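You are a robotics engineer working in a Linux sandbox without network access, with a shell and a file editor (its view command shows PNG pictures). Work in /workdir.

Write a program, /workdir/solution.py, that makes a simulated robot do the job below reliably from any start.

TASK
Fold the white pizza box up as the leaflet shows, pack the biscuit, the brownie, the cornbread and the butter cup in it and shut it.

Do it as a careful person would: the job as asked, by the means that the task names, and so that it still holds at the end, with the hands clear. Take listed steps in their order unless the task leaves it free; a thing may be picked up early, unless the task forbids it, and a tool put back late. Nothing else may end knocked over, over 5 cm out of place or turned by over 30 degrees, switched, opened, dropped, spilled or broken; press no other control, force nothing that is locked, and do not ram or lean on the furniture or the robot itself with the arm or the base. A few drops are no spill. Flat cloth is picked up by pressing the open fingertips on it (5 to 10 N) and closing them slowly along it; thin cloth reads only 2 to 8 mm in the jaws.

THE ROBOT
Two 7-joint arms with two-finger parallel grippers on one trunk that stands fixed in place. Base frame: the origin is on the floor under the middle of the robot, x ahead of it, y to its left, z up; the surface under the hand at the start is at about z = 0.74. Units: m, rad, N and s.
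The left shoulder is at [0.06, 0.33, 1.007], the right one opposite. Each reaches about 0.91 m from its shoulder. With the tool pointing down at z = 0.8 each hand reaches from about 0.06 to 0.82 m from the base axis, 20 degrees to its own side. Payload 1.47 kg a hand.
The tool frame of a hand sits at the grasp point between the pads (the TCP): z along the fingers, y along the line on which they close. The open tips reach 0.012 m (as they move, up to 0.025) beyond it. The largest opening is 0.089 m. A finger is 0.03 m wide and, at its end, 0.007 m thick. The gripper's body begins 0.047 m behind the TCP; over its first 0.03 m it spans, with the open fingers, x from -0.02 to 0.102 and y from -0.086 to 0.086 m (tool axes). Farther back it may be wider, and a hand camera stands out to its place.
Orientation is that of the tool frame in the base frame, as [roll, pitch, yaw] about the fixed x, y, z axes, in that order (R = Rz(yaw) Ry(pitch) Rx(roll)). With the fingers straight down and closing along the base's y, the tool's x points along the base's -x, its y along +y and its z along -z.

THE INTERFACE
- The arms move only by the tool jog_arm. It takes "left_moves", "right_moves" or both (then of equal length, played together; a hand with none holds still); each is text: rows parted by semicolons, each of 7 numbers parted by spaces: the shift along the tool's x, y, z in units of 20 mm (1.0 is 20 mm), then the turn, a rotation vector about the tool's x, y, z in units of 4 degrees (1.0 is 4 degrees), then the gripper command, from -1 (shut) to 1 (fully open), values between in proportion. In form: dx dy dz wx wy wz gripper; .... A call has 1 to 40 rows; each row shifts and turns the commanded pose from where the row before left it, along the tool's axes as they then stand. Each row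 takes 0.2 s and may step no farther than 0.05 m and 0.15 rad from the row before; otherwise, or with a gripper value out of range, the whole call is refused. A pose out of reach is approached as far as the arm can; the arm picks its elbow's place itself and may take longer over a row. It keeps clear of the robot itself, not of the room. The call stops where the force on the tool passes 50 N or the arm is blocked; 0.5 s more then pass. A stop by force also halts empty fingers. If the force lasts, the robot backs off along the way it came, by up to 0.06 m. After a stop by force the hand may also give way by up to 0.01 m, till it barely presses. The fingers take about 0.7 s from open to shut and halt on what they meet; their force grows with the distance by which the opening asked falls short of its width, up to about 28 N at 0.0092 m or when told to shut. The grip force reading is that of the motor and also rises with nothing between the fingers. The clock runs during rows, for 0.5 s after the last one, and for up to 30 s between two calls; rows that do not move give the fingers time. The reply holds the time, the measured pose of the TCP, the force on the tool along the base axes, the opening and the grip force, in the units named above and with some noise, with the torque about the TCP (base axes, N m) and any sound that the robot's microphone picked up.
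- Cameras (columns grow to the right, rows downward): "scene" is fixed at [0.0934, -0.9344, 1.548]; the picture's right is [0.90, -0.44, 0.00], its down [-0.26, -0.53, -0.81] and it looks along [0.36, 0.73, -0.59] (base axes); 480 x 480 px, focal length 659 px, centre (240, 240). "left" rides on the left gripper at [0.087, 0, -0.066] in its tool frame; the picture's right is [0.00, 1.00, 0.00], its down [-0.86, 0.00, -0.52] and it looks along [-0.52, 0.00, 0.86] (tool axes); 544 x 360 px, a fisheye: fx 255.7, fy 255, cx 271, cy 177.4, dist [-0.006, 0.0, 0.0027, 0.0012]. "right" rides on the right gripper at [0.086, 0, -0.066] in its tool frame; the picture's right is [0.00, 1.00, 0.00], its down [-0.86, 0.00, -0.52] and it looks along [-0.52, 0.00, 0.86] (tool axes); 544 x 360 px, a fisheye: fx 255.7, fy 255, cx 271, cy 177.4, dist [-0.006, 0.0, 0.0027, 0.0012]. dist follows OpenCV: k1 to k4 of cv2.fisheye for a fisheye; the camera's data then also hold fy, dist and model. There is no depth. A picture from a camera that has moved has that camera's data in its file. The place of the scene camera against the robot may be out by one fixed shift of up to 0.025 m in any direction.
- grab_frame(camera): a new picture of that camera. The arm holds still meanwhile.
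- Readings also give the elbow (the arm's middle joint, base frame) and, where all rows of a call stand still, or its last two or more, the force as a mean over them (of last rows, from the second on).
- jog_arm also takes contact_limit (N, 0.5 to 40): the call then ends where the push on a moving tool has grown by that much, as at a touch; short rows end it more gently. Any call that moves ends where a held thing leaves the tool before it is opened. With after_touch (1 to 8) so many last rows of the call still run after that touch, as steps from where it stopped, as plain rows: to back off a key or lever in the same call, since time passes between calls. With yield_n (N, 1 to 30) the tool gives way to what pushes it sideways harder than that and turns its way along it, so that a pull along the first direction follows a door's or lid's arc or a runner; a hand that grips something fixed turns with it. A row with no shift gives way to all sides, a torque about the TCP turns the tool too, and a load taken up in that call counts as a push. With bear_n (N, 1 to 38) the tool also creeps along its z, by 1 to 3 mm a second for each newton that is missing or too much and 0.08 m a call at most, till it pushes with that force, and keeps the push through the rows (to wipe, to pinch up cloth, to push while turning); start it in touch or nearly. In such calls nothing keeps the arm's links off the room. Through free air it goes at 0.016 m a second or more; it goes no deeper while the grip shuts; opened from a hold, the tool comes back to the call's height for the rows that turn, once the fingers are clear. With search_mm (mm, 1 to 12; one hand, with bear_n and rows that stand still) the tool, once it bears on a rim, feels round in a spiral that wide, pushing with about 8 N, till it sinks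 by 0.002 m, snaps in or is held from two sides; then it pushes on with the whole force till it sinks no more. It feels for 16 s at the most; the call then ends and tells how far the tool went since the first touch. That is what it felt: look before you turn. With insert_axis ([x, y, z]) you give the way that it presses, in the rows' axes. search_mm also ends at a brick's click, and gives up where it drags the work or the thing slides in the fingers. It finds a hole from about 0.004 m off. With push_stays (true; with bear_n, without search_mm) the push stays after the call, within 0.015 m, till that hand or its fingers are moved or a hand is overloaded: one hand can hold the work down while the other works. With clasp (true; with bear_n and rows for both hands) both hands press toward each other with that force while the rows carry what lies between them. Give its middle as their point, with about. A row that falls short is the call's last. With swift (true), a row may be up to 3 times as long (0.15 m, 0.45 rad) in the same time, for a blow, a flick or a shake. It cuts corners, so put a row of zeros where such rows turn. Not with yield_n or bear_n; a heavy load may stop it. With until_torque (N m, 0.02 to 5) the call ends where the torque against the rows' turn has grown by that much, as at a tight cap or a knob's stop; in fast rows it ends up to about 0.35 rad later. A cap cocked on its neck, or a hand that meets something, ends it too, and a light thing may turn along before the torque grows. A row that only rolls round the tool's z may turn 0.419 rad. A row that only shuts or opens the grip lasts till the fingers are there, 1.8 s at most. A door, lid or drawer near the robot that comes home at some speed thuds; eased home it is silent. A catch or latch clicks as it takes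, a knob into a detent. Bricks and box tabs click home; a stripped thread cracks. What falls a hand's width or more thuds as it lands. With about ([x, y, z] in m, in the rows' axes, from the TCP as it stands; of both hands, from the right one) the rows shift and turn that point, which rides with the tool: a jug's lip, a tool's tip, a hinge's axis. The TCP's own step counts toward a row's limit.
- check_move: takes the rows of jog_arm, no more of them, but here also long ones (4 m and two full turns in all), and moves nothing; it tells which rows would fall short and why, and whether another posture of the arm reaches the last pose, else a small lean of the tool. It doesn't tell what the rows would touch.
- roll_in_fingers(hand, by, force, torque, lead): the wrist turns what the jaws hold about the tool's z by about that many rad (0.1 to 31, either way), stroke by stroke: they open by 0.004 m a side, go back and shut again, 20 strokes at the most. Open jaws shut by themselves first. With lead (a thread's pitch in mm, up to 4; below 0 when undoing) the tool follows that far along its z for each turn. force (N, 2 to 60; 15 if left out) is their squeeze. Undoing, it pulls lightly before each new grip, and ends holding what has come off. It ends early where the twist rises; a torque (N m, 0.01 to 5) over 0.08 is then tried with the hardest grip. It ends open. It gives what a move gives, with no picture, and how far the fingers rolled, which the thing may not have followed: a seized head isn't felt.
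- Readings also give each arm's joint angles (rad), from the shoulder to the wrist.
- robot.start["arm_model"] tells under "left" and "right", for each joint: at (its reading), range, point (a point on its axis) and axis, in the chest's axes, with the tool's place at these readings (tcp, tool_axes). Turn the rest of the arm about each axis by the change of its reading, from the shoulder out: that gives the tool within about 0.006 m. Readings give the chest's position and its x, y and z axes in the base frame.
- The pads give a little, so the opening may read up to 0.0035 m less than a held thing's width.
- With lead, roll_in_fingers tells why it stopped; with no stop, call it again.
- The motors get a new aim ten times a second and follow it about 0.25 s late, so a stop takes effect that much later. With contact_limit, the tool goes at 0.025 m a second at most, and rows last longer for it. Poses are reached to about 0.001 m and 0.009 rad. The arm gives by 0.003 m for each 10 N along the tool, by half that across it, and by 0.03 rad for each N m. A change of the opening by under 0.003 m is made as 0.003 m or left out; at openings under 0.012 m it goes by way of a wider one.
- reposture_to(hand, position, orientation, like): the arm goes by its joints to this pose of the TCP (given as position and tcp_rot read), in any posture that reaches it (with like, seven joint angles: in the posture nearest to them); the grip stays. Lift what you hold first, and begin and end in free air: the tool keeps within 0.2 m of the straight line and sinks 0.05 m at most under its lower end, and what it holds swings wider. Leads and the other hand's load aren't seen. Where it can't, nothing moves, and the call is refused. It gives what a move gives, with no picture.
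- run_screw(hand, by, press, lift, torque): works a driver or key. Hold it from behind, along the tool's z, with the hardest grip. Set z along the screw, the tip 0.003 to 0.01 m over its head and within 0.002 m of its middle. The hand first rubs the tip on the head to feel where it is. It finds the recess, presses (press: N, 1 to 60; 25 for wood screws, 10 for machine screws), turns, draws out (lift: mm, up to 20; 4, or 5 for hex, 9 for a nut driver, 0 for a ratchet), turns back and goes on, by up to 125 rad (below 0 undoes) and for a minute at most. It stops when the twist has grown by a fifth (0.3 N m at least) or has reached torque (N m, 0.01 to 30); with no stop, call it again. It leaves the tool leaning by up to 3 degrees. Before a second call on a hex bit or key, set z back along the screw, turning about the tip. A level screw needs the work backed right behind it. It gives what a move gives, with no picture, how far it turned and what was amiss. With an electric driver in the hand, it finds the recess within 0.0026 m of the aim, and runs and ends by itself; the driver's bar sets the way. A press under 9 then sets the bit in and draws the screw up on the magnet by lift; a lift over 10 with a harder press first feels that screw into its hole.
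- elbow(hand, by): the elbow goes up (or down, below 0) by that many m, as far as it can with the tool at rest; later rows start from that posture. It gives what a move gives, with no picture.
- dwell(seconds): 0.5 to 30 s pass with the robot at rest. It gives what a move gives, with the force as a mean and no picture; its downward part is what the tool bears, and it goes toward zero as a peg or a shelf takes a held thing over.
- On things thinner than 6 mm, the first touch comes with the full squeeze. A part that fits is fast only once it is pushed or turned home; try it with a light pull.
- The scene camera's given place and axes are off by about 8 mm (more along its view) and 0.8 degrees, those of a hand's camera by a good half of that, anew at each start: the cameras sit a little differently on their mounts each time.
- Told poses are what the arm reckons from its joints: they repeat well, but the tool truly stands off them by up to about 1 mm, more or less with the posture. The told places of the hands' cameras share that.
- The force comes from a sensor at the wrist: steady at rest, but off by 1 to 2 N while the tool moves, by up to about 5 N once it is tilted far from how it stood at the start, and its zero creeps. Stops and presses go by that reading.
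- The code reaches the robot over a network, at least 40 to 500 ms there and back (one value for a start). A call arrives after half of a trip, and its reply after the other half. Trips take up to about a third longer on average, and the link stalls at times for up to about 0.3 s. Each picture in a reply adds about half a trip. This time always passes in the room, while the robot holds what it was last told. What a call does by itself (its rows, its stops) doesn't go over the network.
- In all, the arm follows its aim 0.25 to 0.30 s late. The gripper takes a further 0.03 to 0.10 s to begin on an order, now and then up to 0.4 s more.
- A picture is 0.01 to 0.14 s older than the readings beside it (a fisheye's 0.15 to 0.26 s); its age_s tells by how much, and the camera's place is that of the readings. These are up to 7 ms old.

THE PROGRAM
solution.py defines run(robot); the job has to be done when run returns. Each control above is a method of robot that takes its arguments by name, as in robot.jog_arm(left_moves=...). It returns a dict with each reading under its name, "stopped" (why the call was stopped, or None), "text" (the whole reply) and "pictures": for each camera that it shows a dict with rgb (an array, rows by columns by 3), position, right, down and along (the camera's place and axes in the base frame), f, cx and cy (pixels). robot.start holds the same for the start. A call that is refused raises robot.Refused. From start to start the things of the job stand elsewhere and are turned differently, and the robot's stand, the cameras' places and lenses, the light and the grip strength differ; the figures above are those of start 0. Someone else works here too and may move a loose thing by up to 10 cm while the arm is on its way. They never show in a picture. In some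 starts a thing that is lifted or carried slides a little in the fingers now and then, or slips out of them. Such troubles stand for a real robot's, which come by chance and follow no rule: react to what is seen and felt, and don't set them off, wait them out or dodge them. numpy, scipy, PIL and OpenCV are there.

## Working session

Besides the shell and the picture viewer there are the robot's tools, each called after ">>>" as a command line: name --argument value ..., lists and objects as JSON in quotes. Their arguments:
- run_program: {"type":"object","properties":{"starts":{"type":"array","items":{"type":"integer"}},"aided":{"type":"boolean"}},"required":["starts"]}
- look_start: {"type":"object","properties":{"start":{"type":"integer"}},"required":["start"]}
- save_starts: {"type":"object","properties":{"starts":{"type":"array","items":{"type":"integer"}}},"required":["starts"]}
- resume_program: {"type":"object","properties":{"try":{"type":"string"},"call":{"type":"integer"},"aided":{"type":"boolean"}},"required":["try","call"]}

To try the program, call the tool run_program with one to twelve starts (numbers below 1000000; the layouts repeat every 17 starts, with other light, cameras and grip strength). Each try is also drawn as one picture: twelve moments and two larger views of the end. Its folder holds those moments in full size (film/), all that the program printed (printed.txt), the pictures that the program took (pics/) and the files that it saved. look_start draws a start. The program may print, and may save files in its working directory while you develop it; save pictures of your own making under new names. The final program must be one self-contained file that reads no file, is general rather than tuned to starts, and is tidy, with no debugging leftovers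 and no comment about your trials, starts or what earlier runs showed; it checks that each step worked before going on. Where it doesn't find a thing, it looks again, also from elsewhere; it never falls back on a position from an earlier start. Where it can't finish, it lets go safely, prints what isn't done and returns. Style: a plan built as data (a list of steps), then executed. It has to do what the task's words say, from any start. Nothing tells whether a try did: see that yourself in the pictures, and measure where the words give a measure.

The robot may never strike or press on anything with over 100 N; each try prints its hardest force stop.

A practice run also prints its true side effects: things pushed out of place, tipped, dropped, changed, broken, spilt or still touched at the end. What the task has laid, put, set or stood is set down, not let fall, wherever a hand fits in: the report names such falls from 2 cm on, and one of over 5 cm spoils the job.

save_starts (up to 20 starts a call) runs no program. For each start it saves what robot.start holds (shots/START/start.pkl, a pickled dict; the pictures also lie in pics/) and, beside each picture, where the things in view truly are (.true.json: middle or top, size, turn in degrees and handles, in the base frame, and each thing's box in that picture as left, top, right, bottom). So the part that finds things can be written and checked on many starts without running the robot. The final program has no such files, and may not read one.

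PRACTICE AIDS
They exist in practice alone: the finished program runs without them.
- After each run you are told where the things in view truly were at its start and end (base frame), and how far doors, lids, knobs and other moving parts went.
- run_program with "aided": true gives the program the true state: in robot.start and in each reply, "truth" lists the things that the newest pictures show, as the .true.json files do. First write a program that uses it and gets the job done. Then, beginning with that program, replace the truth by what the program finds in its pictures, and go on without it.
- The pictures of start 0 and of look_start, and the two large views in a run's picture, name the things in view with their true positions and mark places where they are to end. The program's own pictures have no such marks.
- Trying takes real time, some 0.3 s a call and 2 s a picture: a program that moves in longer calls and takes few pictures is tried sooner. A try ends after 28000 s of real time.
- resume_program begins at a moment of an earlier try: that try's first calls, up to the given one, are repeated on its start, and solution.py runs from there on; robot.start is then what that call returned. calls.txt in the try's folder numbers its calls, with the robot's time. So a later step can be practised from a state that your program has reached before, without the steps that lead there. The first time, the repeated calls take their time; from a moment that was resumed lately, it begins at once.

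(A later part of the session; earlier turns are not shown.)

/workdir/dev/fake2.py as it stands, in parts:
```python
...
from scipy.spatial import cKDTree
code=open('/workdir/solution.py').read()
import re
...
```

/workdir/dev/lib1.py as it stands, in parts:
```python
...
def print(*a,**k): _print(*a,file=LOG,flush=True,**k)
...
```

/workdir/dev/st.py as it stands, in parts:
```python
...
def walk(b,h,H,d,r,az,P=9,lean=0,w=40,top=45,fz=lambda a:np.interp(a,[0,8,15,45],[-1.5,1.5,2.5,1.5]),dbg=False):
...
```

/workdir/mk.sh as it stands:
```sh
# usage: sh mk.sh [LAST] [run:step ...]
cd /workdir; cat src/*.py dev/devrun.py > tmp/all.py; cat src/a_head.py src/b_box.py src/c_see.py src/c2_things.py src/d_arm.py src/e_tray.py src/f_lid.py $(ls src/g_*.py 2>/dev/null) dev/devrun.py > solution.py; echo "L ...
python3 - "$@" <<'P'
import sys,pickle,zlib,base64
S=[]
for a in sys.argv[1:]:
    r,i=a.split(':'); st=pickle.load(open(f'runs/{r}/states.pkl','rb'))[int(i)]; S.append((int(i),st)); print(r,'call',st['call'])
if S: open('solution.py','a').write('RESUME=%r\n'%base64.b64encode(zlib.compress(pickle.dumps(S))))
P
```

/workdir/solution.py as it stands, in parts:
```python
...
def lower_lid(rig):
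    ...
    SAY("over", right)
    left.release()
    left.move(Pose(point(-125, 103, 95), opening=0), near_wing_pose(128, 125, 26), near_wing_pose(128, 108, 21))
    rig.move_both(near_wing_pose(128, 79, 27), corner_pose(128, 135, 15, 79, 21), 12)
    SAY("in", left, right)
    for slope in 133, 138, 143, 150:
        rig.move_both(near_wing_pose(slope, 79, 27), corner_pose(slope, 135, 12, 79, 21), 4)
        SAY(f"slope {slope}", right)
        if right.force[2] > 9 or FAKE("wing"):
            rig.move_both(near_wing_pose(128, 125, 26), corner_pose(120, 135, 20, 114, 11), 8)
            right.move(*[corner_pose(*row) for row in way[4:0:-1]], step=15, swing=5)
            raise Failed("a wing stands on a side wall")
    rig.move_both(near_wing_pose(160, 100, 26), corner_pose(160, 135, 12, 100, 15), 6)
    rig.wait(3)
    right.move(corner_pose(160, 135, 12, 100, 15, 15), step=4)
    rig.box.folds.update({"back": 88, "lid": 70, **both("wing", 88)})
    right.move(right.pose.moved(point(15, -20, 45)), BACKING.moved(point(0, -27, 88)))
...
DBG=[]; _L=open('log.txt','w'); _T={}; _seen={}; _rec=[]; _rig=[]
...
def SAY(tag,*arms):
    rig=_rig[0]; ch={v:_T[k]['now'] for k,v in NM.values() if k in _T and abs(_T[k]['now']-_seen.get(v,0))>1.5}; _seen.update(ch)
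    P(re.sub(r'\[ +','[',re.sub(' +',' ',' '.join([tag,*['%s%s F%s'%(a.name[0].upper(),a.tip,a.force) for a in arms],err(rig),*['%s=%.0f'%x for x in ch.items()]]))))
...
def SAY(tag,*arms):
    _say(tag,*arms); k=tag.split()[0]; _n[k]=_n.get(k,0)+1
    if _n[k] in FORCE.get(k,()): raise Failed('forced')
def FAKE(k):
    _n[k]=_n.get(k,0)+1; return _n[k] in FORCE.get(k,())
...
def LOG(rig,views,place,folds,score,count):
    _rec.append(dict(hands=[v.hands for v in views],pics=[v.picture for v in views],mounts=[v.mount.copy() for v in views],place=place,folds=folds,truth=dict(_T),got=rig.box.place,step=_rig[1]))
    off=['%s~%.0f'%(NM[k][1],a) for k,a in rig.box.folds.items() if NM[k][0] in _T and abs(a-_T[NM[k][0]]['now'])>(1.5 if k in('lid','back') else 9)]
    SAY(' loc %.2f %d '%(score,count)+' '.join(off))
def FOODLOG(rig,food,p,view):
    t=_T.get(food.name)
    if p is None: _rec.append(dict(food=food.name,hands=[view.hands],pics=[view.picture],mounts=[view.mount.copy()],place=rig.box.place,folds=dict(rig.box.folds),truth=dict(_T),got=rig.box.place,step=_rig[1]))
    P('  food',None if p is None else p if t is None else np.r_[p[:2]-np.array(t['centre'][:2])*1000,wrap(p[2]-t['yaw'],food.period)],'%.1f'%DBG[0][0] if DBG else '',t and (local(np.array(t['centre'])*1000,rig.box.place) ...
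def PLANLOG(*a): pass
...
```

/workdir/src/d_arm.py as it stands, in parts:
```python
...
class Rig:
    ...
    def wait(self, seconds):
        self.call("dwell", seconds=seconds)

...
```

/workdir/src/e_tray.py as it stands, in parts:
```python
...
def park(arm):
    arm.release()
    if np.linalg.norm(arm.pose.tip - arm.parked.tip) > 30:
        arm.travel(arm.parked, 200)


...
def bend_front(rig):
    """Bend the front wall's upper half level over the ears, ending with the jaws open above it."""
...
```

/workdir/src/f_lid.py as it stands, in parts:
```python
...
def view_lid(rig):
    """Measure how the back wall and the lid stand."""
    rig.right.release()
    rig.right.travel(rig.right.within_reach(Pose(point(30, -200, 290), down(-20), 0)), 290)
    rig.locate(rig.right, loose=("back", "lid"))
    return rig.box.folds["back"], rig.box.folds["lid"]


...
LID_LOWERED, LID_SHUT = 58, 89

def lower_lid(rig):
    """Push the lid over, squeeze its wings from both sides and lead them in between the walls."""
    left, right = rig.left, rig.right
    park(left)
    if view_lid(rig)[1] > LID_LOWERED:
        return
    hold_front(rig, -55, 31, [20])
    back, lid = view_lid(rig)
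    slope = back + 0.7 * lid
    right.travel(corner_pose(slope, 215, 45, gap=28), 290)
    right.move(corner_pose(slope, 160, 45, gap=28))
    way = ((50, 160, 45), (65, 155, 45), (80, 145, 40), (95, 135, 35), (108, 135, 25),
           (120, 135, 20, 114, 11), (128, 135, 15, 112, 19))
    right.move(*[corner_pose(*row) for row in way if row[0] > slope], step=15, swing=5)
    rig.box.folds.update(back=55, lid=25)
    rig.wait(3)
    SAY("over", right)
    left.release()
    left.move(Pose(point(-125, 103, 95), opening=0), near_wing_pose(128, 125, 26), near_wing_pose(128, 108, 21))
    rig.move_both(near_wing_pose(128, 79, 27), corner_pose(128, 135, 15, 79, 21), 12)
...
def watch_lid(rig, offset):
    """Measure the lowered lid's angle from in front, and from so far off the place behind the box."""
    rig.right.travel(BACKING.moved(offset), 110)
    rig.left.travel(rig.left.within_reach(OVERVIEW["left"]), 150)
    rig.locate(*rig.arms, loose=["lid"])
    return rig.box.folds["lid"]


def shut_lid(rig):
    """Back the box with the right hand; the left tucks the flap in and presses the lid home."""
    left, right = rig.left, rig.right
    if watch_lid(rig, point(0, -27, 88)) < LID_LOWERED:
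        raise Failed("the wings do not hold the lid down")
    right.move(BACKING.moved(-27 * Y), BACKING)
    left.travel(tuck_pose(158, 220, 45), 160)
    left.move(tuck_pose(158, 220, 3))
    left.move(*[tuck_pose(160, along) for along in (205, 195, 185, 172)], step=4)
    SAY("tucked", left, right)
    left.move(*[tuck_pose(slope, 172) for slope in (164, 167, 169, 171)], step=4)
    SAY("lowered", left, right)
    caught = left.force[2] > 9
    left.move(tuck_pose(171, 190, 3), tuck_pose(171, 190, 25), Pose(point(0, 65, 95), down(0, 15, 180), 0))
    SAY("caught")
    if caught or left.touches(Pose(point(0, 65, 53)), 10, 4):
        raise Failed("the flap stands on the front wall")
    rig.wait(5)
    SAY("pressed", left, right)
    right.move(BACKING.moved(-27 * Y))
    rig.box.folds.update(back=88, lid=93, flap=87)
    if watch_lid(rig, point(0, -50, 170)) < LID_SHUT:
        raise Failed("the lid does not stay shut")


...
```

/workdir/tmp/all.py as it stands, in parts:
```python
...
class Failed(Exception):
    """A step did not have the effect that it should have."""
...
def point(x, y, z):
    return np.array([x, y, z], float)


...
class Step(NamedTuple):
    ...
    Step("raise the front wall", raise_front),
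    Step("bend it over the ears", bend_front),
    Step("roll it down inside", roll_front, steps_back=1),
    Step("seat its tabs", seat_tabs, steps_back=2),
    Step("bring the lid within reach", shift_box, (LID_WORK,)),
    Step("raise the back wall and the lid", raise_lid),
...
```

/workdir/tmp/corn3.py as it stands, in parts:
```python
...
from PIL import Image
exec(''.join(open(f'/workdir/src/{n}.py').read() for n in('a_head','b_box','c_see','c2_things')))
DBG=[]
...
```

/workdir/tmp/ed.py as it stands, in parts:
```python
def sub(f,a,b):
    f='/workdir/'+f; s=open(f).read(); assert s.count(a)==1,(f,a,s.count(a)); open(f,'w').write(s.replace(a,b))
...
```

```bash
cd /workdir && cat src/d_arm.py
```

```text
# ---------------------------------------------------------------------------------------- the arms

JOINT_STIFFNESS = np.array([900, 800, 700, 750, 350, 350, 300])
FULL_OPENING = 88.8
WRIST_RANGE = 245, 622
LEANS = sorted(range(-12, 31, 2), key=abs)


class Pose(NamedTuple):
    """A hand's pose in the box's frame; a turn or opening that is left out stays as it is.

    tip is the point midway between the fingertips, push the force that they should exert there.
    """
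    tip: np.ndarray
    turn: Optional[np.ndarray] = None
    opening: Optional[float] = None
    push: Optional[np.ndarray] = None

    def moved(self, shift):
        return self._replace(tip=self.tip + shift)


class Load(NamedTuple):
    """A food in the fingers, its rim in the tool's frame and the pose at which it was taken."""
    food: Food
    rim: np.ndarray
    source: Pose


def down(azimuth, lean=0, toward=0):
    """Fingers down with the camera out at this azimuth, and the wrist leaning toward another."""
    return rot(rot(Z, toward) @ Y, lean) @ rot(Z, azimuth) @ np.diag([1.0, -1, -1])


class Arm:
    """One arm: where it was last sent, what it feels and how to move it."""

    def __init__(self, rig, name, side):
        self.rig, self.name, self.side = rig, name, side
        self.model = rig.readings["arm_model"][name]
        self.shoulder = point(60, 330 * side, 1007)
        self.mount = np.zeros(7)
        self.opening = min(self.width, FULL_OPENING)
        self.pressing = self.pinching = self.load = None
        self.settle()

    def reading(self, name):
        return np.array(self.rig.readings[f"{self.name}_{name}"], float)

    @property
    def width(self):
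        return 1000 * self.reading("gripper_width")

    @property
    def force(self):
        return self.reading("wrist_force") @ self.rig.axes

    @property
    def measured(self):
        turn = Rotation.from_euler("xyz", self.reading("tcp_rot")).as_matrix()
        return 1000 * self.reading("position"), turn

    def pose_of(self, position, turn):
        tip = local(position + turn[:, 2] * tip_length(self.opening), self.rig.box.place)
        return Pose(tip, self.rig.axes.T @ turn, self.opening)

    @property
    def pose(self):
        return self.pose_of(*self.sent)

    @property
    def tip(self):
        """Where the fingertips are measured to be."""
        return self.pose_of(*self.measured).tip

    @property
    def parked(self):
        return self.rig.upright(point(430, 400 * self.side, TABLE + 270), 0)

    def settle(self):
        """Count further moves from the measured pose."""
        self.sent = self.measured
        self.aim = self.sent[1]

    def bearing(self, tip):
        """How far this place is from the shoulder's axis, and in which direction."""
        way = (tip - local(self.shoulder, self.rig.box.place))[:2]
        return np.linalg.norm(way), heading(way)

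    def strain(self, pose, place):
        """By how much this pose is out of the wrist's easy range, with the box at this place or these."""
        ends = placed(pose.tip - np.outer([269, 270], pose.turn[:, 2]), place)
        way, axis = self.shoulder - ends[..., 0, :], ends[..., 1, :] - ends[..., 0, :]
        along = (way * axis).sum(-1)
        stretch = np.hypot(along, np.sqrt((way * way).sum(-1) - along ** 2) - 76)
        return abs(stretch - np.clip(stretch, *WRIST_RANGE))

    def least_lean(self, way_at, leans=LEANS):
        """The first of these leans at which the poses that go with it are within easy reach."""
        return min(leans, key=lambda lean: max(self.strain(pose, self.rig.box.place) for pose in way_at(lean)))

    def within_reach(self, pose):
        """This pose, drawn toward the shoulder as far as the arm needs it."""
        inward = -rot(Z, self.bearing(pose.tip)[1]) @ X
        return min((pose.moved(way * inward) for way in range(0, 160, 10)),
                   key=lambda nearer: self.strain(nearer, self.rig.box.place))

    def give(self, push):
        """The shift and turn (base frame) by which the aim must lead the hand to push so hard."""
        model = self.model
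        turn, shift, pivots, axes = np.eye(3), np.zeros(3), [], []
        for pivot, axis, angle in zip(np.array(model["point"]), unit(np.array(model["axis"])),
                                      self.reading("joint angles") - model["at"]):
            pivots.append(turn @ pivot + shift)
            axes.append(turn @ axis)
            joint = rot(axis, np.degrees(angle))
            turn, shift = turn @ joint, shift + turn @ (pivot - joint @ pivot)
        tip = model["tcp"] + np.array(model["tool_axes"][2]) * tip_length(self.opening) / 1000
        levers = np.cross(axes, turn @ tip + shift - pivots)
        angles = levers @ self.rig.axes @ push / JOINT_STIFFNESS
        return 1000 * angles @ levers, Rotation.from_rotvec(angles @ axes).as_matrix()

    def rows(self, way, step=30, swing=7.5, count=None):
        """The TCP's poses and the openings, row by row, along these poses."""
        (position, turn), opening, rows = self.sent, self.opening, []
        for pose in way:
            self.aim = self.aim if pose.turn is None else self.rig.axes @ pose.turn
            opening = opening if pose.opening is None else pose.opening
            lead, tilt = (0, np.eye(3)) if pose.push is None else self.give(pose.push)
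            new_turn = tilt @ self.aim
            tip = placed(pose.tip, self.rig.box.place)[0] + lead
            shift = tip - new_turn[:, 2] * tip_length(opening) - position
            spin = Rotation.from_matrix(turn.T @ new_turn).as_rotvec()
            parts = count or int(max(np.linalg.norm(shift) / step,
                                     np.degrees(np.linalg.norm(spin)) / swing)) + 1
            rows += [(position + shift * k, turn @ Rotation.from_rotvec(spin * k).as_matrix(), opening)
                     for k in np.arange(1, parts + 1) / parts]
            position, turn = position + shift, new_turn
        return rows

    def words(self, rows):
        lines = []
        for position, turn, self.opening in rows:
            shift = (position - self.sent[0]) @ self.sent[1]
            spin = np.degrees(Rotation.from_matrix(self.sent[1].T @ turn).as_rotvec())
            numbers = *shift / 20, *spin / 4, 2 * self.opening / FULL_OPENING - 1
            lines.append(" ".join(f"{number:.5f}" for number in numbers))
            self.sent = position, turn
        return ";".join(lines)

    def move(self, *way, step=30, swing=7.5, **options):
        return self.rig.play({self: self.rows(way, step, swing)}, **options)

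    def stay(self, rows, **options):
        return self.rig.play({self: [(*self.sent, self.opening)] * rows}, **options)

    def touches(self, pose, limit=4, step=5):
        """Feel toward this pose, and tell whether something was met."""
        return bool(self.move(pose, step=step, contact_limit=limit)["stopped"])

    def ease_to(self, pose):
        if self.touches(pose):
            raise Failed(f"the {self.name} hand met something on its way")

    def easy_posture(self, position, turn):
        """Roughly the joint angles that give this pose with the elbow up and the wrist untwisted."""
        outward = heading(position - 250 * turn[:, 2] - self.shoulder)
        roll = wrap(heading(turn[:, 0]) - outward)
        return np.radians([-self.side * outward, 0, 0, 110, 0, 70, self.side * roll])

    def unwind(self, pose):
        """Go to this pose by the joints, into the easy posture."""
        position, turn, _ = self.rows([pose])[-1]
        self.rig.call("reposture_to", hand=self.name, position=list(position / 1000),
                      orientation=list(Rotation.from_matrix(turn).as_euler("xyz")),
                      like=list(self.easy_posture(position, turn)))
        self.settle()

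    def travel(self, pose, height):
        """Cross over to this pose; an arm that has wound itself up first goes aside to unwind."""
        twist = np.degrees(self.reading("joint angles") - self.easy_posture(*self.measured))
        if (abs(twist[0]) > 75 or abs(twist[4]) > 120) and not self.load:
            self.cross(self.parked, max(height, 200))
            self.unwind(self.parked)
            SAY(f"unwound {twist}", self)
        self.cross(pose, height)

    def cross(self, pose, height):
        """Rise to this height, cross over with the wrist turning the way it can, and come down."""
        now = self.pose
        ends = []
        for tip, turn, *_ in now, pose:
            axis = np.cross(turn[:, 2], Z) + 1e-12
            lean = unit(axis) * np.arccos(np.clip(-turn[2, 2], -1, 1))
            outward = self.bearing(tip - 250 * turn[:, 2])[1]
            azimuth = heading(Rotation.from_rotvec(-lean).apply(turn[:, 0]))
            ends.append([*tip[:2], max(tip[2], height), *lean, outward + wrap(azimuth - outward)])
        way = [Pose(row[:3], Rotation.from_rotvec(row[3:6]).as_matrix() @ down(row[6]), pose.opening)
               for row in np.linspace(*ends, 5)]
        rise = now.moved(np.clip(height - now.tip[2], 0, 65) * Z)
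        self.move(rise, *[self.within_reach(via) if via.tip[2] > 110 else via for via in way], pose)
        self.settle()

    def look(self):
        reply = self.rig.call("grab_frame", camera=self.name)
        hands = [(position + turn[:, 2] * tip_length(arm.width), turn, arm.width)
                 for arm in self.rig.arms for position, turn in [arm.measured]]
        return View(reply["pictures"][self.name], self.mount, hands)

    def press(self, poses, height):
        """Hold the box down on the table with the shut fingertips, in the easiest of these poses."""
        if self.pressing is poses:
            return
        pose = min(poses, key=lambda pose: self.strain(pose, self.rig.box.place))
        self.release()
        self.travel(pose.moved(30 * Z), height)
        if not self.touches(pose.moved(-4 * Z), 3, 3) or self.tip[2] > 18:
            raise Failed("the floor of the box was not where it was seen")
        self.pressing = poses
        way = unit(self.give(-Z)[0] * [0.65, 0.65, 1]) @ self.sent[1]
        self.stay(10, bear_n=28, push_stays=True, insert_axis=list(way))

    def pinch(self, name, thickest=5):
        """Shut the jaws on the card that stands between them, and wait till they have stopped."""
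        tip, width = self.pose.tip, np.inf
        self.pinching = name
        self.move(Pose(tip, opening=min(self.opening, thickest + 9)))
        while width - self.width > 0.4:
            width = self.width + (self.opening > 0)
            self.move(*[Pose(tip, opening=0)] * 3)
        self.check_pinch(thickest)

    def check_pinch(self, thickest=5):
        SAY(f"pinch {self.width:.1f}", self)
        if not 1.2 < self.width < thickest:
            raise Failed(f"the {self.pinching} does not lie flat between the fingers")

    def lost_load(self):
        """Whether the food that was gripped is now neither felt nor seen between the fingers."""
        if not self.load or self.reading("grasp_force") > 0.5:
            return False
        position, turn = self.measured
        seen = shows_food(self.look(), self.load.food, position + self.load.rim @ turn.T)
        if self.reading("grasp_force") < 0.5 and not seen:
            self.load = None
        return not self.load

    def set_down(self, pose):
        """Carry the food to this pose, stand it there and draw the fingers back."""
        self.travel(pose.moved(68 * Z), pose.tip[2] + 68)
        self.rig.locate(self, slack=7)
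        SAY(f"held {shows_food(self.look(), self.load.food, self.measured[0] + self.load.rim @ self.measured[1].T)} {self.reading('grasp_force')}")
        self.move(pose.moved(10 * Z), step=15)
        if self.lost_load():
            raise Failed("the food slipped out of the fingers")
        self.move(pose, step=2.5)
        self.load = None
        opened = pose._replace(opening=self.opening + 9)
        self.move(opened, opened, opened)
        self.draw_back(25, 8)

    def draw_back(self, way=55, step=20):
        self.move(self.pose.moved(-way * self.pose.turn[:, 2]), step=step)

    def release(self):
        """Put back what the hand carries, or stop pressing or pinching, and draw the fingers back."""
        if self.load:
            self.set_down(self.load.source)
        if self.pressing:
            self.pressing = None
            self.settle()
            relief = self.give(max(self.force[2], 0) * Z)[0] @ self.rig.axes * [0.65, 0.65, 1]
            self.move(Pose(self.tip + relief), Pose(self.tip + relief + 15 * Z), step=4)
            self.settle()
        if self.pinching:
            self.pinching = None
            opened = self.pose._replace(opening=30)
            self.move(opened, opened)
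            self.draw_back()


class Rig:
    """The robot with its two arms, and what it knows of the things on the table."""

    def __init__(self, robot):
        self.robot = robot
        self.readings = dict(robot.start)
        self.box = Box(np.zeros(3), {})
        self.first_place = self.fixtures = self.free_spots = None
        self.foods, self.flat_views, self.clicks = {}, {}, 0
        self.left, self.right = self.arms = Arm(self, "left", 1), Arm(self, "right", -1)

    @property
    def axes(self):
        return rot(Z, self.box.place[2])

    def upright(self, spot, azimuth):
        """The pose of shut fingers that point down, from a spot and an azimuth in the base frame."""
        return Pose(local(spot, self.box.place), self.axes.T @ down(azimuth), 0)

    def call(self, control, **arguments):
        try:
            reply = getattr(self.robot, control)(**arguments)
        except self.robot.Refused as refusal:
            for arm in self.arms:
                arm.settle()
            raise Failed(f"{control} was refused: {refusal}") from refusal
        self.readings.update(reply)
        self.clicks += "".join(re.findall("heard:.*", reply["text"])).count("click")
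        return reply

    def wait(self, seconds):
        self.call("dwell", seconds=seconds)

    def play(self, rows, **options):
        """Play the rows of one arm or of both. Card that springs off a finger does not end them."""
        done, total = 0, min(len(some) for some in rows.values())
        while done < total:
            moves = {f"{arm.name}_moves": arm.words(some[done:done + 40]) for arm, some in rows.items()}
            reply = self.call("jog_arm", **moves, **options)
            short = "out of reach" in reply["text"]
            if not (reply["stopped"] or short):
                done += 40
                continue
            left_tool = "left the tool" in reply["text"]
            if left_tool and not any(arm.lost_load() for arm in rows):
                for arm in rows:
                    arm.sent = arm.measured
                done += int(re.search(r"in row (\d+)", reply["text"])[1]) - 1
                continue
            for arm in rows:
                arm.settle()
            if short or left_tool or "contact_limit" not in options:
                raise Failed(f"a move fell short: {reply['stopped'] or 'out of reach'}")
            break
        return reply

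    def move_both(self, left_pose, right_pose, count):
        """Move both hands at once, in this many rows or more."""
        ways = {self.left: [left_pose], self.right: [right_pose]}
        count = max(count, *[len(arm.rows(way)) for arm, way in ways.items()])
        self.play({arm: arm.rows(way, count=count) for arm, way in ways.items()})

    def locate(self, *arms, loose=(), slack=0):
        """Find the box anew from where these hands are, and the angles of the loose creases.

        A box that is seen within the slack of its last place is taken not to have moved.
        """
        views, found = [arm.look() for arm in arms], []
        for reach in 0.03 if any(arm.pinching for arm in self.arms) else 8, 28, 108:
            box = Box(self.box.place, self.box.folds)
            box.search(views, reach, 4)
            box.search(views, min(reach, 8), 2)
            for name in loose:
                box.search_fold(views, name, range(-2, 97))
            share = box.fit(views, play=min(reach, 4))
            found.append((share - reach / 1000, box))
            if share > 0.55:
                break
        share, box = max(found, key=first)
        place, folds = self.box.place, dict(self.box.folds) #DEV
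        if share < 0.3:
            LOG(self, views, place, folds, share, len(found))
            raise Failed("the box is not to be seen")
        if np.linalg.norm((box.place - self.box.place) * (1, 1, 2)) > slack:
            self.box.place = box.place
        self.box.folds.update({name: box.folds[name] for name in loose})
        LOG(self, views, place, folds, share, len(found))

    def obstacles(self, without=None, box=False):
        """The leaflet, the clutter, the foods and, if asked for, the box as a tree of points."""
        parts = [placed(food.top * [1, 1, k], place) for food in FOODS for k in (0.1, 1)
                 for place in [self.foods[food.name]] if food is not without]
        if box:
            points = box_surface(self.box.folds)
            parts.append(placed(points[points[:, 2] > 5], self.box.place))
        return cKDTree(np.vstack([self.fixtures, *parts]))
```

```bash
cd /workdir && cat src/e_tray.py
```

```text
# ----------------------------------------------------------------------------------- looking round

SURVEY_SPOTS = {"right": [(50, -110, 210, 10), (0, -230, 190, -80), (-90, -110, 60, -80), (90, -150, 70, 15),
                          (-60, -170, 90, 90)],
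                "left": [(-50, 170, 190, 70), (-90, 130, 55, 75), (-120, 110, 55, -10), (-40, 170, 80, -100)]}
OVERVIEW = {"left": Pose(point(-40, 190, 175), down(70, 22, 80), 0), "right": Pose(point(0, -200, 175), down(-70, 22, -80), 0)}


def park(arm):
    arm.release()
    if np.linalg.norm(arm.pose.tip - arm.parked.tip) > 30:
        arm.travel(arm.parked, 200)


def look_over(rig, arm):
    """Take this hand off the box and up to where it sees all of it."""
    arm.release()
    arm.travel(arm.within_reach(OVERVIEW[arm.name]), 100)
    rig.locate(arm)


def note_flat(rig, arm, name):
    """Keep a view of this panel from before the first try to fold it."""
    if name not in rig.flat_views:
        rig.flat_views[name] = arm.look(), rig.box.place


def check_fold(rig, arm, name):
    """Fail unless the view differs from the noted one where this panel lay or where it should stand."""
    box, changes = rig.box, []
    (before, old_place), after = rig.flat_views[name], arm.look()
    exposure = np.median(after.light - before.light)
    for angle in 0, box.folds[name]:
        points = box_surface({**box.folds, name: angle}, [name])
        change = (after.light_at(after.project(placed(points, box.place)))
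                  - before.light_at(before.project(placed(points, old_place))))
        changes.append(np.mean(abs(change - exposure) > 0.08))
    SAY(f"changed {np.array(changes) * 100}")
    if max(changes) < 0.4:
        box.folds[name] = 0
        raise Failed("the crease is still flat")


def search_table(rig, foods):
    """Look for these foods from one place after another, till each has been seen."""
    missing = list(foods)
    for shift in (-60, 290), (-180, 260), (30, 330), (-80, 120), (-60, 420), (-200, 100), (40, 180):
        spot = point(*np.minimum(rig.first_place[:2] + shift, (620, 420)), TABLE + 190)
        rig.left.travel(rig.upright(spot, 75), 190)
        view = rig.left.look()
        for food in list(missing):
            place = find_food(view, food, rig.first_place + 150 * Y, 520)
            if place is not None:
                rig.foods[food.name] = place
                missing = [other for other in missing if other is not food]
        if not missing:
            return
    raise Failed(f"the {missing[0].name} is not to be seen")


def survey(rig):
    """Find the blank, learn from it how the cameras sit, and find the leaflet and the foods."""
    box, left, right = rig.box, rig.left, rig.right
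    for spot in None, (520, -250), (500, 0), (620, -120):
        if spot:
            right.unwind(rig.upright(point(*spot, TABLE + 280), 0))
        mounts = left.mount, right.mount = np.zeros((2, 7))
        views = [left.look(), right.look()]
        box.search_flat(views, (550, -130, 0), (220, 300, 60))
        if box.fit(views, mounts) > 0.58:
            break
    else:
        raise Failed("the blank is not to be seen")
    middle = point(np.clip(box.place[0], 490, 600), box.place[1], TABLE)
    for arm in rig.arms:
        arm.move(Pose(arm.pose.tip, opening=0))
        arm.unwind(arm.parked)
    for arm in right, left:
        for *spot, azimuth in SURVEY_SPOTS[arm.name]:
            arm.travel(rig.upright(middle + spot, azimuth), spot[2])
            views.append(arm.look())
        if arm is right:
            park(arm)
    share = box.fit(views, mounts)
    LOG(rig, views, box.place, {}, share, 0)
    if share < 0.6:
        raise Failed("the views of the blank do not agree")
    leaflet = find_leaflet(views, box.place)
    if leaflet is None:
        raise Failed("the leaflet is not to be seen")
    rig.first_place = box.place
    rig.fixtures = np.vstack([placed(LEAFLET, leaflet), find_clutter(views[2], box.place)])
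    search_table(rig, FOODS)
    on_table = np.array([box.place, *rig.foods.values()]) * [1, 1, 0]
    rig.free_spots = lattice(on_table.min(0), on_table.max(0), 30) + TABLE * Z


def crowding(obstacles, points, place, gap):
    """A cost that grows as these points of the box's frame come nearer to an obstacle than the gap."""
    distances = obstacles.query(placed(points, place), distance_upper_bound=gap)[0]
    return (gap - distances.min(-1, initial=gap)) ** 2


def hand_at(pose):
    return pose.tip + hand_points(pose.opening) @ pose.turn.T


# -------------------------------------------------------------------------------- folding the tray

SIDE_PRESS = {NEAR: [Pose(point(40, -22, 0), down(-10, 30, -toward), 0) for toward in range(90, 141, 10)],
              FAR: [Pose(point(-30, 20, 0), down(10, 30, toward), 0) for toward in range(90, 141, 10)]}
FLOOR_PRESS = [Pose(point(0, -28, 0), down(-10, 25, -100), 0)]
SIDE_PINCH = Pose(point(-HALF_WIDTH, -35, 14), down(90, 20, -90), 45)
FRONT_SPOTS = -50, 50, 0
FRONT_RAISED = {"front": 47, **both("side", 70), **both("ear", 70, FRONT)}
FRONT_BENT = {"front": 37, "ledge": 50, "inner": 15}
FRONT_ROLLED = {"front": 90, "ledge": 82, "inner": 98, **both("side", 89), **both("ear", 90, FRONT)}


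class Lift(NamedTuple):
    """How two fingertips raise the free edge of a flat panel.

    Both push the edge toward its crease. One rolls up and takes the edge along by friction, then
    the other, still on the table, takes it over on its flank and carries it up the arc.
    """
    crease: np.ndarray
    inward: np.ndarray
    azimuth: float
    length: float
    opening: float
    push: float
    support: tuple
    top: float

    def edge(self, angle):
        return self.crease + self.length * (sin(angle) * Z - cos(angle) * self.inward)

    def pose(self, angle, finger, swivel, roll=0, flank=0, lean=0, push=0):
        across = np.cross(Z, self.inward)
        aside = finger * (self.opening / 2 + 3) * across
        turn = rot(across, -lean) @ rot(Z, swivel) @ rot(self.inward, roll)
        force = push * self.push * self.inward + np.interp(angle, *self.support) * Z
        tip = self.edge(angle) + aside - turn @ (15 * self.inward + aside + flank * Z)
        return Pose(tip, turn @ down(self.azimuth), self.opening, force if push else None)

    @property
    def start(self):
        return self.pose(0, 1, -5).moved(-7 * self.inward)

    def way(self, lean):
        first = np.degrees(6 / self.length)
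        roll = np.degrees(5.4 / (self.opening + 6))
        way = [self.pose(first * k, 1, -5, roll * k, push=1) for k in (1 / 3, 2 / 3, 1)]
        way.append(self.pose(first, 1, 0, roll, push=1))
        for angle in np.linspace(first, self.top, 13):
            way.append(self.pose(angle, -1, np.interp(angle / first, (2, 3), (5, 0)),
                                 np.interp(angle / first, (1, 2), (roll, 0)), 5.4,
                                 min(lean, (angle - first) * self.length / 39),
                                 np.interp(angle, (first, 15, 25, 45), (1, 1.25, 1.25, 0.8))))
        return way


def side_lift(side):
    return Lift(point(side * HALF_WIDTH, 5 - 25 * side, 0), -side * X, 0, WALL, 40, 9,
                ((0, 8, 15, 45), (-1.5, 1.5, 2.5, 1.5)), 45)


def front_lift(u):
    return Lift(point(u, HALF_DEPTH, 0), -Y, -90, 102 if u else 98.5, 20, 8.5,
                ((0, 5, 15, 45), (-1.5, 0.5, 1.5, 1)), 70)


def lift_edge(arm, lift, lean):
    """Feel for the table beside the edge, build the push up and walk the edge upward."""
    arm.travel(lift.start.moved(32 * Z), 90)
    arm.ease_to(lift.start.moved(5 * Z))
    table = max(arm.tip[2], -0.7) if arm.touches(lift.start.moved(-4 * Z), 2.5, 2.5) else 0.5
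    offset = table * Z
    arm.move(lift.start.moved(offset + 0.5 * Z), lift.pose(0, 1, -5).moved(offset), step=3.5)
    for share in 0.6, 1, 1:
        arm.move(*[lift.pose(0, 1, -5, push=share).moved(offset)] * 3, step=3.5, swing=2.5)
        missing = share * lift.push + arm.force @ lift.inward
        SAY("push", arm)
        relief = np.clip((arm.force[2] - 1.5) / 4, 0, 0.5)
        offset = offset + np.clip(missing / 2.2, -3, 2.5) * lift.inward + relief * Z
    way = [pose.moved(offset) for pose in lift.way(lean)]
    for part in way[:3], way[3:5], way[5:8], way[8:11], way[11:]:
        arm.move(*part, step=3.5, swing=2.5)
        SAY("walk", arm)


def side_pose(side, angle, lean, push=0):
    """The fingertips' leading corner on the outside of a side wall that stands at this angle."""
    lift = side_lift(side)
    along = sin(angle) * Z - cos(angle) * lift.inward
    outward = -sin(angle) * lift.inward - cos(angle) * Z
    turn = rot(np.cross(Z, lift.inward), -lean)
    touch = 47.5 * along - 5 * turn @ Z if angle < 90 - lean else 41 * along
    tip = lift.crease + HALF_CARD * (Z + outward) + touch - 15.3 * turn @ lift.inward
    opening = np.interp(angle, (45, 90), (lift.opening, 0)) if push else 0
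    return Pose(tip, turn @ down(0), opening, -push * outward)


def hold_down(rig, holder, poses):
    """One hand presses on the floor; the other looks where the box lies before and after."""
    other = rig.left if holder is rig.right else rig.right
    if holder.pressing is not poses:
        look_over(rig, other)
        holder.press(poses, 90)
        rig.locate(other)


def fold_side(rig, side):
    """One hand holds the floor down; the other raises the wall and bends it well past upright."""
    arm, holder = rig.arms[::-side]
    lift = side_lift(side)
    hold_down(rig, holder, SIDE_PRESS[side])
    lean = np.clip((700 - arm.bearing(lift.start.tip)[0]) / 5, 0, 15) if side == FAR else 15
    note_flat(rig, arm, ("side", side))
    lift_edge(arm, lift, lean)
    arm.move(*[side_pose(side, angle, lean, 3) for angle in np.linspace(55, 140, 10)])
    rig.box.folds["side", side] = 77
    rig.wait(6)
    SAY("peak", arm)
    arm.move(*[side_pose(side, angle, lean) for angle in (120, 100, 80, 62)])
    look_over(rig, arm)
    check_fold(rig, arm, ("side", side))


def plan_shift(rig, work, obstacles):
    """The place for the box that leaves the hands most reach and room for this work, and its cost."""
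    box = rig.box
    places = np.vstack([box.place, grid(rig.first_place + 10 * Y, (80, 70, 27), (10, 10, 3))])
    shifts, card = places - box.place, box_surface(box.folds)[::4]
    effort = np.linalg.norm(shifts * (1, 1, 4), axis=1)
    costs = 0.05 * effort + (effort > 0) + np.maximum(abs(places[:, 2]) - 25, 0)
    for share, gap in (0.5, 10), (1, 14):
        costs += 3 * crowding(obstacles, card, box.place + share * shifts, gap)
    parts = [costs.copy()] #DEV
    for name, poses in work:
        costs += np.min([getattr(rig, name).strain(pose, places) + crowding(obstacles, low, places, 16) / 2
                         for pose in poses for points in [hand_at(pose)]
                         for low in [points[points[:, 2] < 115]]], 0)
        parts.append(costs - np.sum(parts, 0)) #DEV
    SAY(f"shift {shifts[costs.argmin()]} {np.array(parts)[:, costs.argmin()].round() if costs.min() > 14 else ''}")
    return costs.min(), places[costs.argmin()]


def shift_box(rig, work):
    """Slide the box by its near wall to the best place for the coming work."""
    box, left, right = rig.box, rig.left, rig.right
    _, goal = plan_shift(rig, work, rig.obstacles())
    way = np.linalg.norm((goal - box.place) * (1, 1, 4))
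    if not way:
        return
    hold_near_side(rig)
    grip = right.pose
    box.place = goal
    rig.move_both(left.within_reach(OVERVIEW["left"]), grip, int(way / 5) + 4)
    right.check_pinch(9)
    right.release()
    rig.locate(left)
    if np.linalg.norm((goal - box.place) * (1, 1, 4)) > 25:
        raise Failed("the box did not follow the hand")


def hold_near_side(rig):
    if rig.right.pinching == "near side":
        return
    rig.right.release()
    if rig.right.pose.tip[1] > 20:
        park(rig.right)
    look_over(rig, rig.left)
    rig.right.travel(SIDE_PINCH.moved(point(-7, 0, 50)), 80)
    rig.right.ease_to(SIDE_PINCH.moved(point(-7, 0, 3)))
    rig.right.move(SIDE_PINCH._replace(opening=24), step=4)
    rig.right.pinch("near side", 9)


def ear_pose(side, end, lean, angle=0, gap=25):
    """The shut fingers beside the outside of an ear that stands at this angle."""
    outward = side * cos(angle) * X + end * sin(angle) * Y
    along = end * cos(angle) * Y - side * sin(angle) * X
    turn = down(60 * end, lean, 180)
    thickness = np.max([(15, 6.3, 0), (8, 12.5, 0)] @ abs(outward @ turn))
    gap += HALF_CARD + thickness + 40 * max(turn[:, 2] @ outward, 0)
    return Pose(point(side * HALF_WIDTH, end * 93, 10) + 38 * along + gap * outward, turn, 0)


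def ear_way(side, end, peak, lean):
    """From a lookout over an ear down beside it, round to the peak angle, back and up again."""
    lookout = Pose(point(60 * side - 45, 115 * end, 80), down(60 * end, lean, 180), 0)
    start = ear_pose(side, end, lean)
    angles = *np.linspace(0, peak, 12), *np.linspace(peak - 20, 45, 5)
    sweep = [ear_pose(side, end, lean, angle, 0) for angle in angles]
    return [lookout, start.moved(60 * Z), start, *sweep, sweep[-1].moved(60 * Z), lookout]


def fold_ear(rig, side, end, peak):
    """One hand holds the floor down; the other sweeps the ear in, so far that it stays as needed."""
    arm, holder = rig.arms[::end]
    hold_down(rig, holder, FLOOR_PRESS if end == FRONT else SIDE_PRESS[FAR])
    lean = arm.least_lean(lambda lean: ear_way(side, end, peak, lean))
    lookout, above, start, *way = ear_way(side, end, peak, lean)
    arm.travel(lookout, 80)
    note_flat(rig, arm, ("ear", side, end))
    arm.move(above)
    arm.ease_to(start)
    arm.move(*way[:12], step=14)
    rig.box.folds["ear", side, end] = 0.55 * peak
    rig.wait(2)
    SAY(f"ear {lean}", arm)
    arm.move(*way[12:])
    check_fold(rig, arm, ("ear", side, end))


def raise_front(rig):
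    left, obstacles = rig.left, rig.obstacles()
    hold_down(rig, rig.right, FLOOR_PRESS)

    def cost(u):
        start = front_lift(u).start
        return left.strain(start, rig.box.place) + crowding(obstacles, hand_at(start), rig.box.place, 12)

    u = min(FRONT_SPOTS, key=cost)
    note_flat(rig, left, "front")
    lift_edge(left, front_lift(u), 15)
    left.move(*[Pose(point(u, HALF_DEPTH + 97 * cos(angle) + 14, 97 * sin(angle) - 14), down(-90, 15, 100))
                for angle in (75, 85, 93)])
    rig.box.folds.update(FRONT_RAISED)
    rig.wait(5)
    SAY("up", left)
    left.move(left.pose.moved(75 * Y))
    look_over(rig, left)
    check_fold(rig, left, "front")


ROLL_U = 10


def roll_pose(v, z, lean, opening=0, push=0, ease=0):
    """The left hand over the front wall with its inner finger here; ease leans it to the near side."""
    turn = rot(X, -lean)
    tip = point(ROLL_U, v, z) + turn @ point(0, opening / 2, 15 * sin(ease))
    return Pose(tip, turn @ down(0, ease, 180), opening, -push * Z)


def roll_way(left, *rows):
    ease = left.least_lean(lambda ease: [roll_pose(53, 16, 0, 44, 0, ease)], range(0, 17, 2))
    return [roll_pose(*row, ease=ease) for row in rows]


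def bend_front(rig):
    """Bend the front wall's upper half level over the ears, ending with the jaws open above it."""
    left = rig.left
    hold_near_side(rig)
    if "ledge" in rig.box.folds:
        left.travel(*roll_way(left, (150, 72, 45, 44)), 110)
        left.move(*roll_way(left, (120, 66, 45, 44), (105, 62, 45, 44), (85, 64, 42, 44), (72, 66, 35, 44, 2)),
                  step=6)
        return
    left.travel(*roll_way(left, (190, 100, 15)), 110)
    left.move(*roll_way(left, (190, 52, 15), (165, 55, 15), (145, 66, 15), (120, 78, 15), (97, 84, 15),
                        (82, 78, 20, 0, 3), (70, 68, 22, 0, 4), (64, 58, 22, 0, 5)), step=10)
    left.move(*roll_way(left, (64, 50, 15, 0, 5)), step=4)
    rig.box.folds.update(FRONT_BENT)
    rig.wait(3)
    SAY("level", left)
    left.move(*roll_way(left, (66, 62, 20), (73, 72, 20)), step=6)
    left.move(*roll_way(left, *[(73, 72, 20, opening) for opening in (14, 24, 34, 44)]))


def roll_front(rig):
    """One finger backs the front wall; the other leads the inner wall down and against the ears.

    The tabs drag on the floor at the end, so the shut jaws rock to lift them along.
    """
    left = rig.left
    W("open", left)
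    left.move(*roll_way(left, (67, 66, 25, 44, 2), (62, 56, 25, 44, 3), (59, 44, 22, 44, 5), (56, 34, 18, 44, 5)),
              step=3)
    W("b", left)
    if left.force[2] > 15:
        raise Failed("the inner wall jams on an ear")
    for row in (64, 22, 8, 34, 4), (72, 9, -7, 28, 2), (94.5, 11, -7), (93, 11, 0):
        left.move(*roll_way(left, row, row, row), step=4, swing=3)
        W("down", left)
    for _ in range(6):
        if left.width < 11:
            break
        left.move(*roll_way(left, *[(93, 11, 7)] * 5, *[(93, 11, 0)] * 3), swing=2)
        W("rock", left)
    left.pinch("rolled wall", 13)
    rig.box.folds.update(FRONT_ROLLED)
    left.release()


def ledge_pose(u, z, lean, opening=0):
    return Pose(point(u, 92.5, z + 15 * sin(lean)), down(0, lean, 180), opening)


def seat_tabs(rig):
    """Press on the rolled wall, at one spot after another, till both its tabs have clicked home."""
    left = rig.left
    hold_near_side(rig)
    for u, push in (ROLL_U, 20), (50, 24), (0, 34):
        top = ledge_pose(u, 52, left.least_lean(lambda lean: [ledge_pose(u, 70, lean)])).moved(-1.5 * Y)
        left.travel(top.moved(14 * Z), 66)
        if not left.touches(top.moved(-7 * Z), 4, 4):
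            raise Failed("the front wall is not under the fingers")
        left.move(Pose(left.tip, push=-push * Z), step=2)
        SAY("seat", left)
        left.move(top.moved(18 * Z))
        if rig.clicks >= 2:
            return
    if not rig.clicks:
        raise Failed("no tab has clicked")
```

```bash
cd /workdir && cp -r src tmp/src_before_final && cat tmp/ed.py && cat > tmp/e1.py <<'EOF'
exec(open('tmp/ed.py').read())
sub(F,'''def lower_lid(rig):
    """Push the lid over, squeeze its wings from both sides and lead them in between the walls."""
    left, right = rig.left, rig.right
    park(left)
    if view_lid(rig)[1] > LID_LOWERED:
        return
''','''def lead_wings_in(rig):
    """Push the lid over, squeeze its wings from both sides and lead them in between the walls."""
    left, right = rig.left, rig.right
    park(left)
    view_lid(rig)
''')
sub(F,'''def shut_lid(rig):
    """Back the box with the right hand; the left tucks the flap in and presses the lid home."""
    left, right = rig.left, rig.right
    if watch_lid(rig, point(0, -27, 88)) < LID_LOWERED:
        raise Failed("the wings do not hold the lid down")
''','''def lower_lid(rig):
    """Bring the lid down so far that its wings hold it between the side walls."""
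    if rig.box.folds["lid"] < LID_LOWERED:
        lead_wings_in(rig)
    if watch_lid(rig, point(0, -27, 88)) < LID_LOWERED:
        raise Failed("the wings do not hold the lid down")


def shut_lid(rig):
    """Back the box with the right hand; the left tucks the flap in and presses the lid home."""
    left, right = rig.left, rig.right
''')
sub(F,'''        raise Failed("the flap stands on the front wall")
    rig.wait(5)
''','''        raise Failed("the flap stands on the front wall")
    rig.box.folds.update(lid=93, flap=87)
    rig.wait(5)
''')
sub(F,'''    rig.box.folds.update(back=88, lid=93, flap=87)
''','')
sub(E,'''    """One finger backs the front wall; the other leads the inner wall down and against the ears.

    The tabs drag on the floor at the end, so the shut jaws rock to lift them along.
    """
    left = rig.left
''','''    """One finger backs the front wall; the other leads the inner wall down and against the ears.

    The tabs drag on the floor at the end. The jaws shut leaning so that they lift them along, and
    rock if that is not enough.
    """
    left = rig.left
    bend_front(rig)
''')
sub(G,'''    Step("bend it over the ears", bend_front),
    Step("roll it down inside", roll_front, steps_back=1),
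    Step("seat its tabs", seat_tabs, steps_back=2),
''','''    Step("roll it over the ears", roll_front),
    Step("seat its tabs", seat_tabs, steps_back=1),
''')
EOF
python3 tmp/e1.py; sh mk.sh; python3 dev/fake2.py "list(range(17))" 2>&1 | tail -40
```

```text
def sub(f,a,b):
    f='/workdir/'+f; s=open(f).read(); assert s.count(a)==1,(f,a,s.count(a)); open(f,'w').write(s.replace(a,b))
def between(f,a,b,new):
    f='/workdir/'+f; s=open(f).read(); i=s.index(a); j=s.index(b,i+1); open(f,'w').write(s[:i]+new+s[j:])
A,B,C,C2,D,E,F,G,DEV='src/a_head.py src/b_box.py src/c_see.py src/c2_things.py src/d_arm.py src/e_tray.py src/f_lid.py src/g_run.py dev/devrun.py'.split()
0 [-10. 10. 0.] [10. 0. 9.] | l0/0 l5/0 l27/10 l15/0
1 [0. 0. 0.] [-20. 10. -15.] | l0/0 r5/0 r18/10 l29/20
2 [-80. -50. -3.] [6. 0. 0. 0. 0. 0. 119. 0. 0. 59.] [-80. -50. -3.] [6. 0. 0. 0. 0. 0. 119. 0. 0. 59.] [-80. 40. 24.] [-50. 50. -12.] [14. 0. 0. 0. 0. 2. 102. 0. 0. 21.] [-80. -50. -3.] [6. 0. 0. 0. 0. 0. 119. 0. 0. 59.] [-80. 40. 24.] [0. 10. -9.] | r44/20 l0/0 r34/30 r19/10 l65/38
3 [0. -20. 0.] [-20. 10. 9.] | r1/0 l4/0 l16/0 l16/0
4 [-70. 0. 0.] [-10. 20. -12.] | l0/0 r9/10 l28/20 l204/45
5 [-20. 20. 3.] [10. -10. 12.] | l0/0 r8/10 l111/45 l16/10
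6 [-20. 0. 0.] [-10. 10. -6.] | l0/0 r4/0 r15/0 r16/0
7 [-10. 10. 3.] [-10. 20. -9.] | l0/0 r5/0 l15/0 l29/20
8 [30. 20. 15.] [30. 30. 12.] | l0/0 r46/0 l16/0 r16/0
9 [-30. 20. 6.] [-10. 0. -3.] | l0/0 r5/0 r28/20 l63/38
10 [-50. -20. -9.] [0. 0. 3.] | l0/0 r5/0 l16/0 l45/30
11 [0. 0. 12.] [70. 10. 15.] | l1/0 r4/0 l18/10 r16/0
12 [0. -10. 18.] [10. 40. 3.] | r2/0 r5/0 r15/0 l15/0
13 [-50. -40. 9.] [0. 0. 0.] | l0/0 r8/10 l29/20 l46/30
14 [10. 0. 9.] [0. 0. 6.] | l0/0 r4/0 r15/0 r19/10
15 [-40. -20. 0.] [-30. 10. -12.] | l0/0 r7/10 r15/0 r29/20
16 [-30. -10. 6.] [0. -10. 6.] | l1/0 l10/10 r18/10 l35/20
time 792
survey:955  ikerr 907(#2) q7 177(#2)
fold_side:1099  wrist 637(#4)
roll_front:1267  wrist 636(#15)
fold_wing:1400  q7 146(#14)
pack:1555  wrist 637(#4)
lower_lid:1640  ikerr 907(#3) wrist 643(#11) q7 192(#3)
```

```bash
cd /workdir && cat > mkfinal.py <<'EOF'
import re,ast,sys
names='a_head b_box c_see c2_things d_arm e_tray f_lid g_run'.split()
parts=[]
for n in names:
    s=open(f'/workdir/src/{n}.py').read()
    s=s.replace(' or FAKE("wing")','')
    out=[]
    for l in s.split('\n'):
        if re.match(r'\s*(SAY|W|LOG|FOODLOG|PLANLOG)\(',l) or re.match(r'\s*DBG\[',l) or l.endswith('#DEV'): continue
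        out.append(l.rstrip())
    parts.append('\n'.join(out).strip('\n'))
s='\n\n\n'.join(parts)+'\n'
open('/workdir/solution.py','w').write(s)
t=ast.parse(s)
for i,l in enumerate(s.split('\n'),1):
    if len(l)>110: print('long',i,len(l),l.strip()[:70])
if '-d' in sys.argv: print([n.name for n in ast.walk(t) if isinstance(n,(ast.FunctionDef,ast.ClassDef)) and not ast.get_docstring(n) and n.end_lineno-n.lineno>2])
print(len(s.split('\n')),'lines', re.findall(r'SAY|DBG|LOG|FAKE|DEV',s))
EOF
python3 mkfinal.py -d; python3 -m pyflakes solution.py 2>&1 | head
```

```text
long 374 160 spread = np.concatenate([[play, play, play / 2], [0.3 if abs(self.fold
long 600 111 return min(leans, key=lambda lean: max(self.strain(pose, self.rig.box.
long 879 127 OVERVIEW = {"left": Pose(point(-40, 190, 175), down(70, 22, 80), 0), "
long 1222 111 left.move(*roll_way(left, (120, 66, 45, 44), (105, 62, 45, 44), (85, 6
long 1243 114 left.move(*roll_way(left, (67, 66, 25, 44, 2), (62, 56, 25, 44, 3), (5
long 1422 157 fits = [(spot, azimuth, extra + 15 * abs(sin(2 * azimuth)) * (food.per
long 1581 112 left.move(Pose(point(-125, 103, 95), opening=0), near_wing_pose(128, 1
['cut_blank', 'behind_card', 'behind_hand', 'Food', 'park', 'hold_near_side', 'raise_front', 'hold_front', 'take_wing', 'fold_flap', 'pack', 'Step', 'run', '__init__', '__init__', 'project', 'search_fold', 'misses', '__init__', 'words', 'look', '__init__', 'call', 'pose', 'way', 'cost', 'misses']
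1726 lines []
python3.13: No module named pyflakes
```

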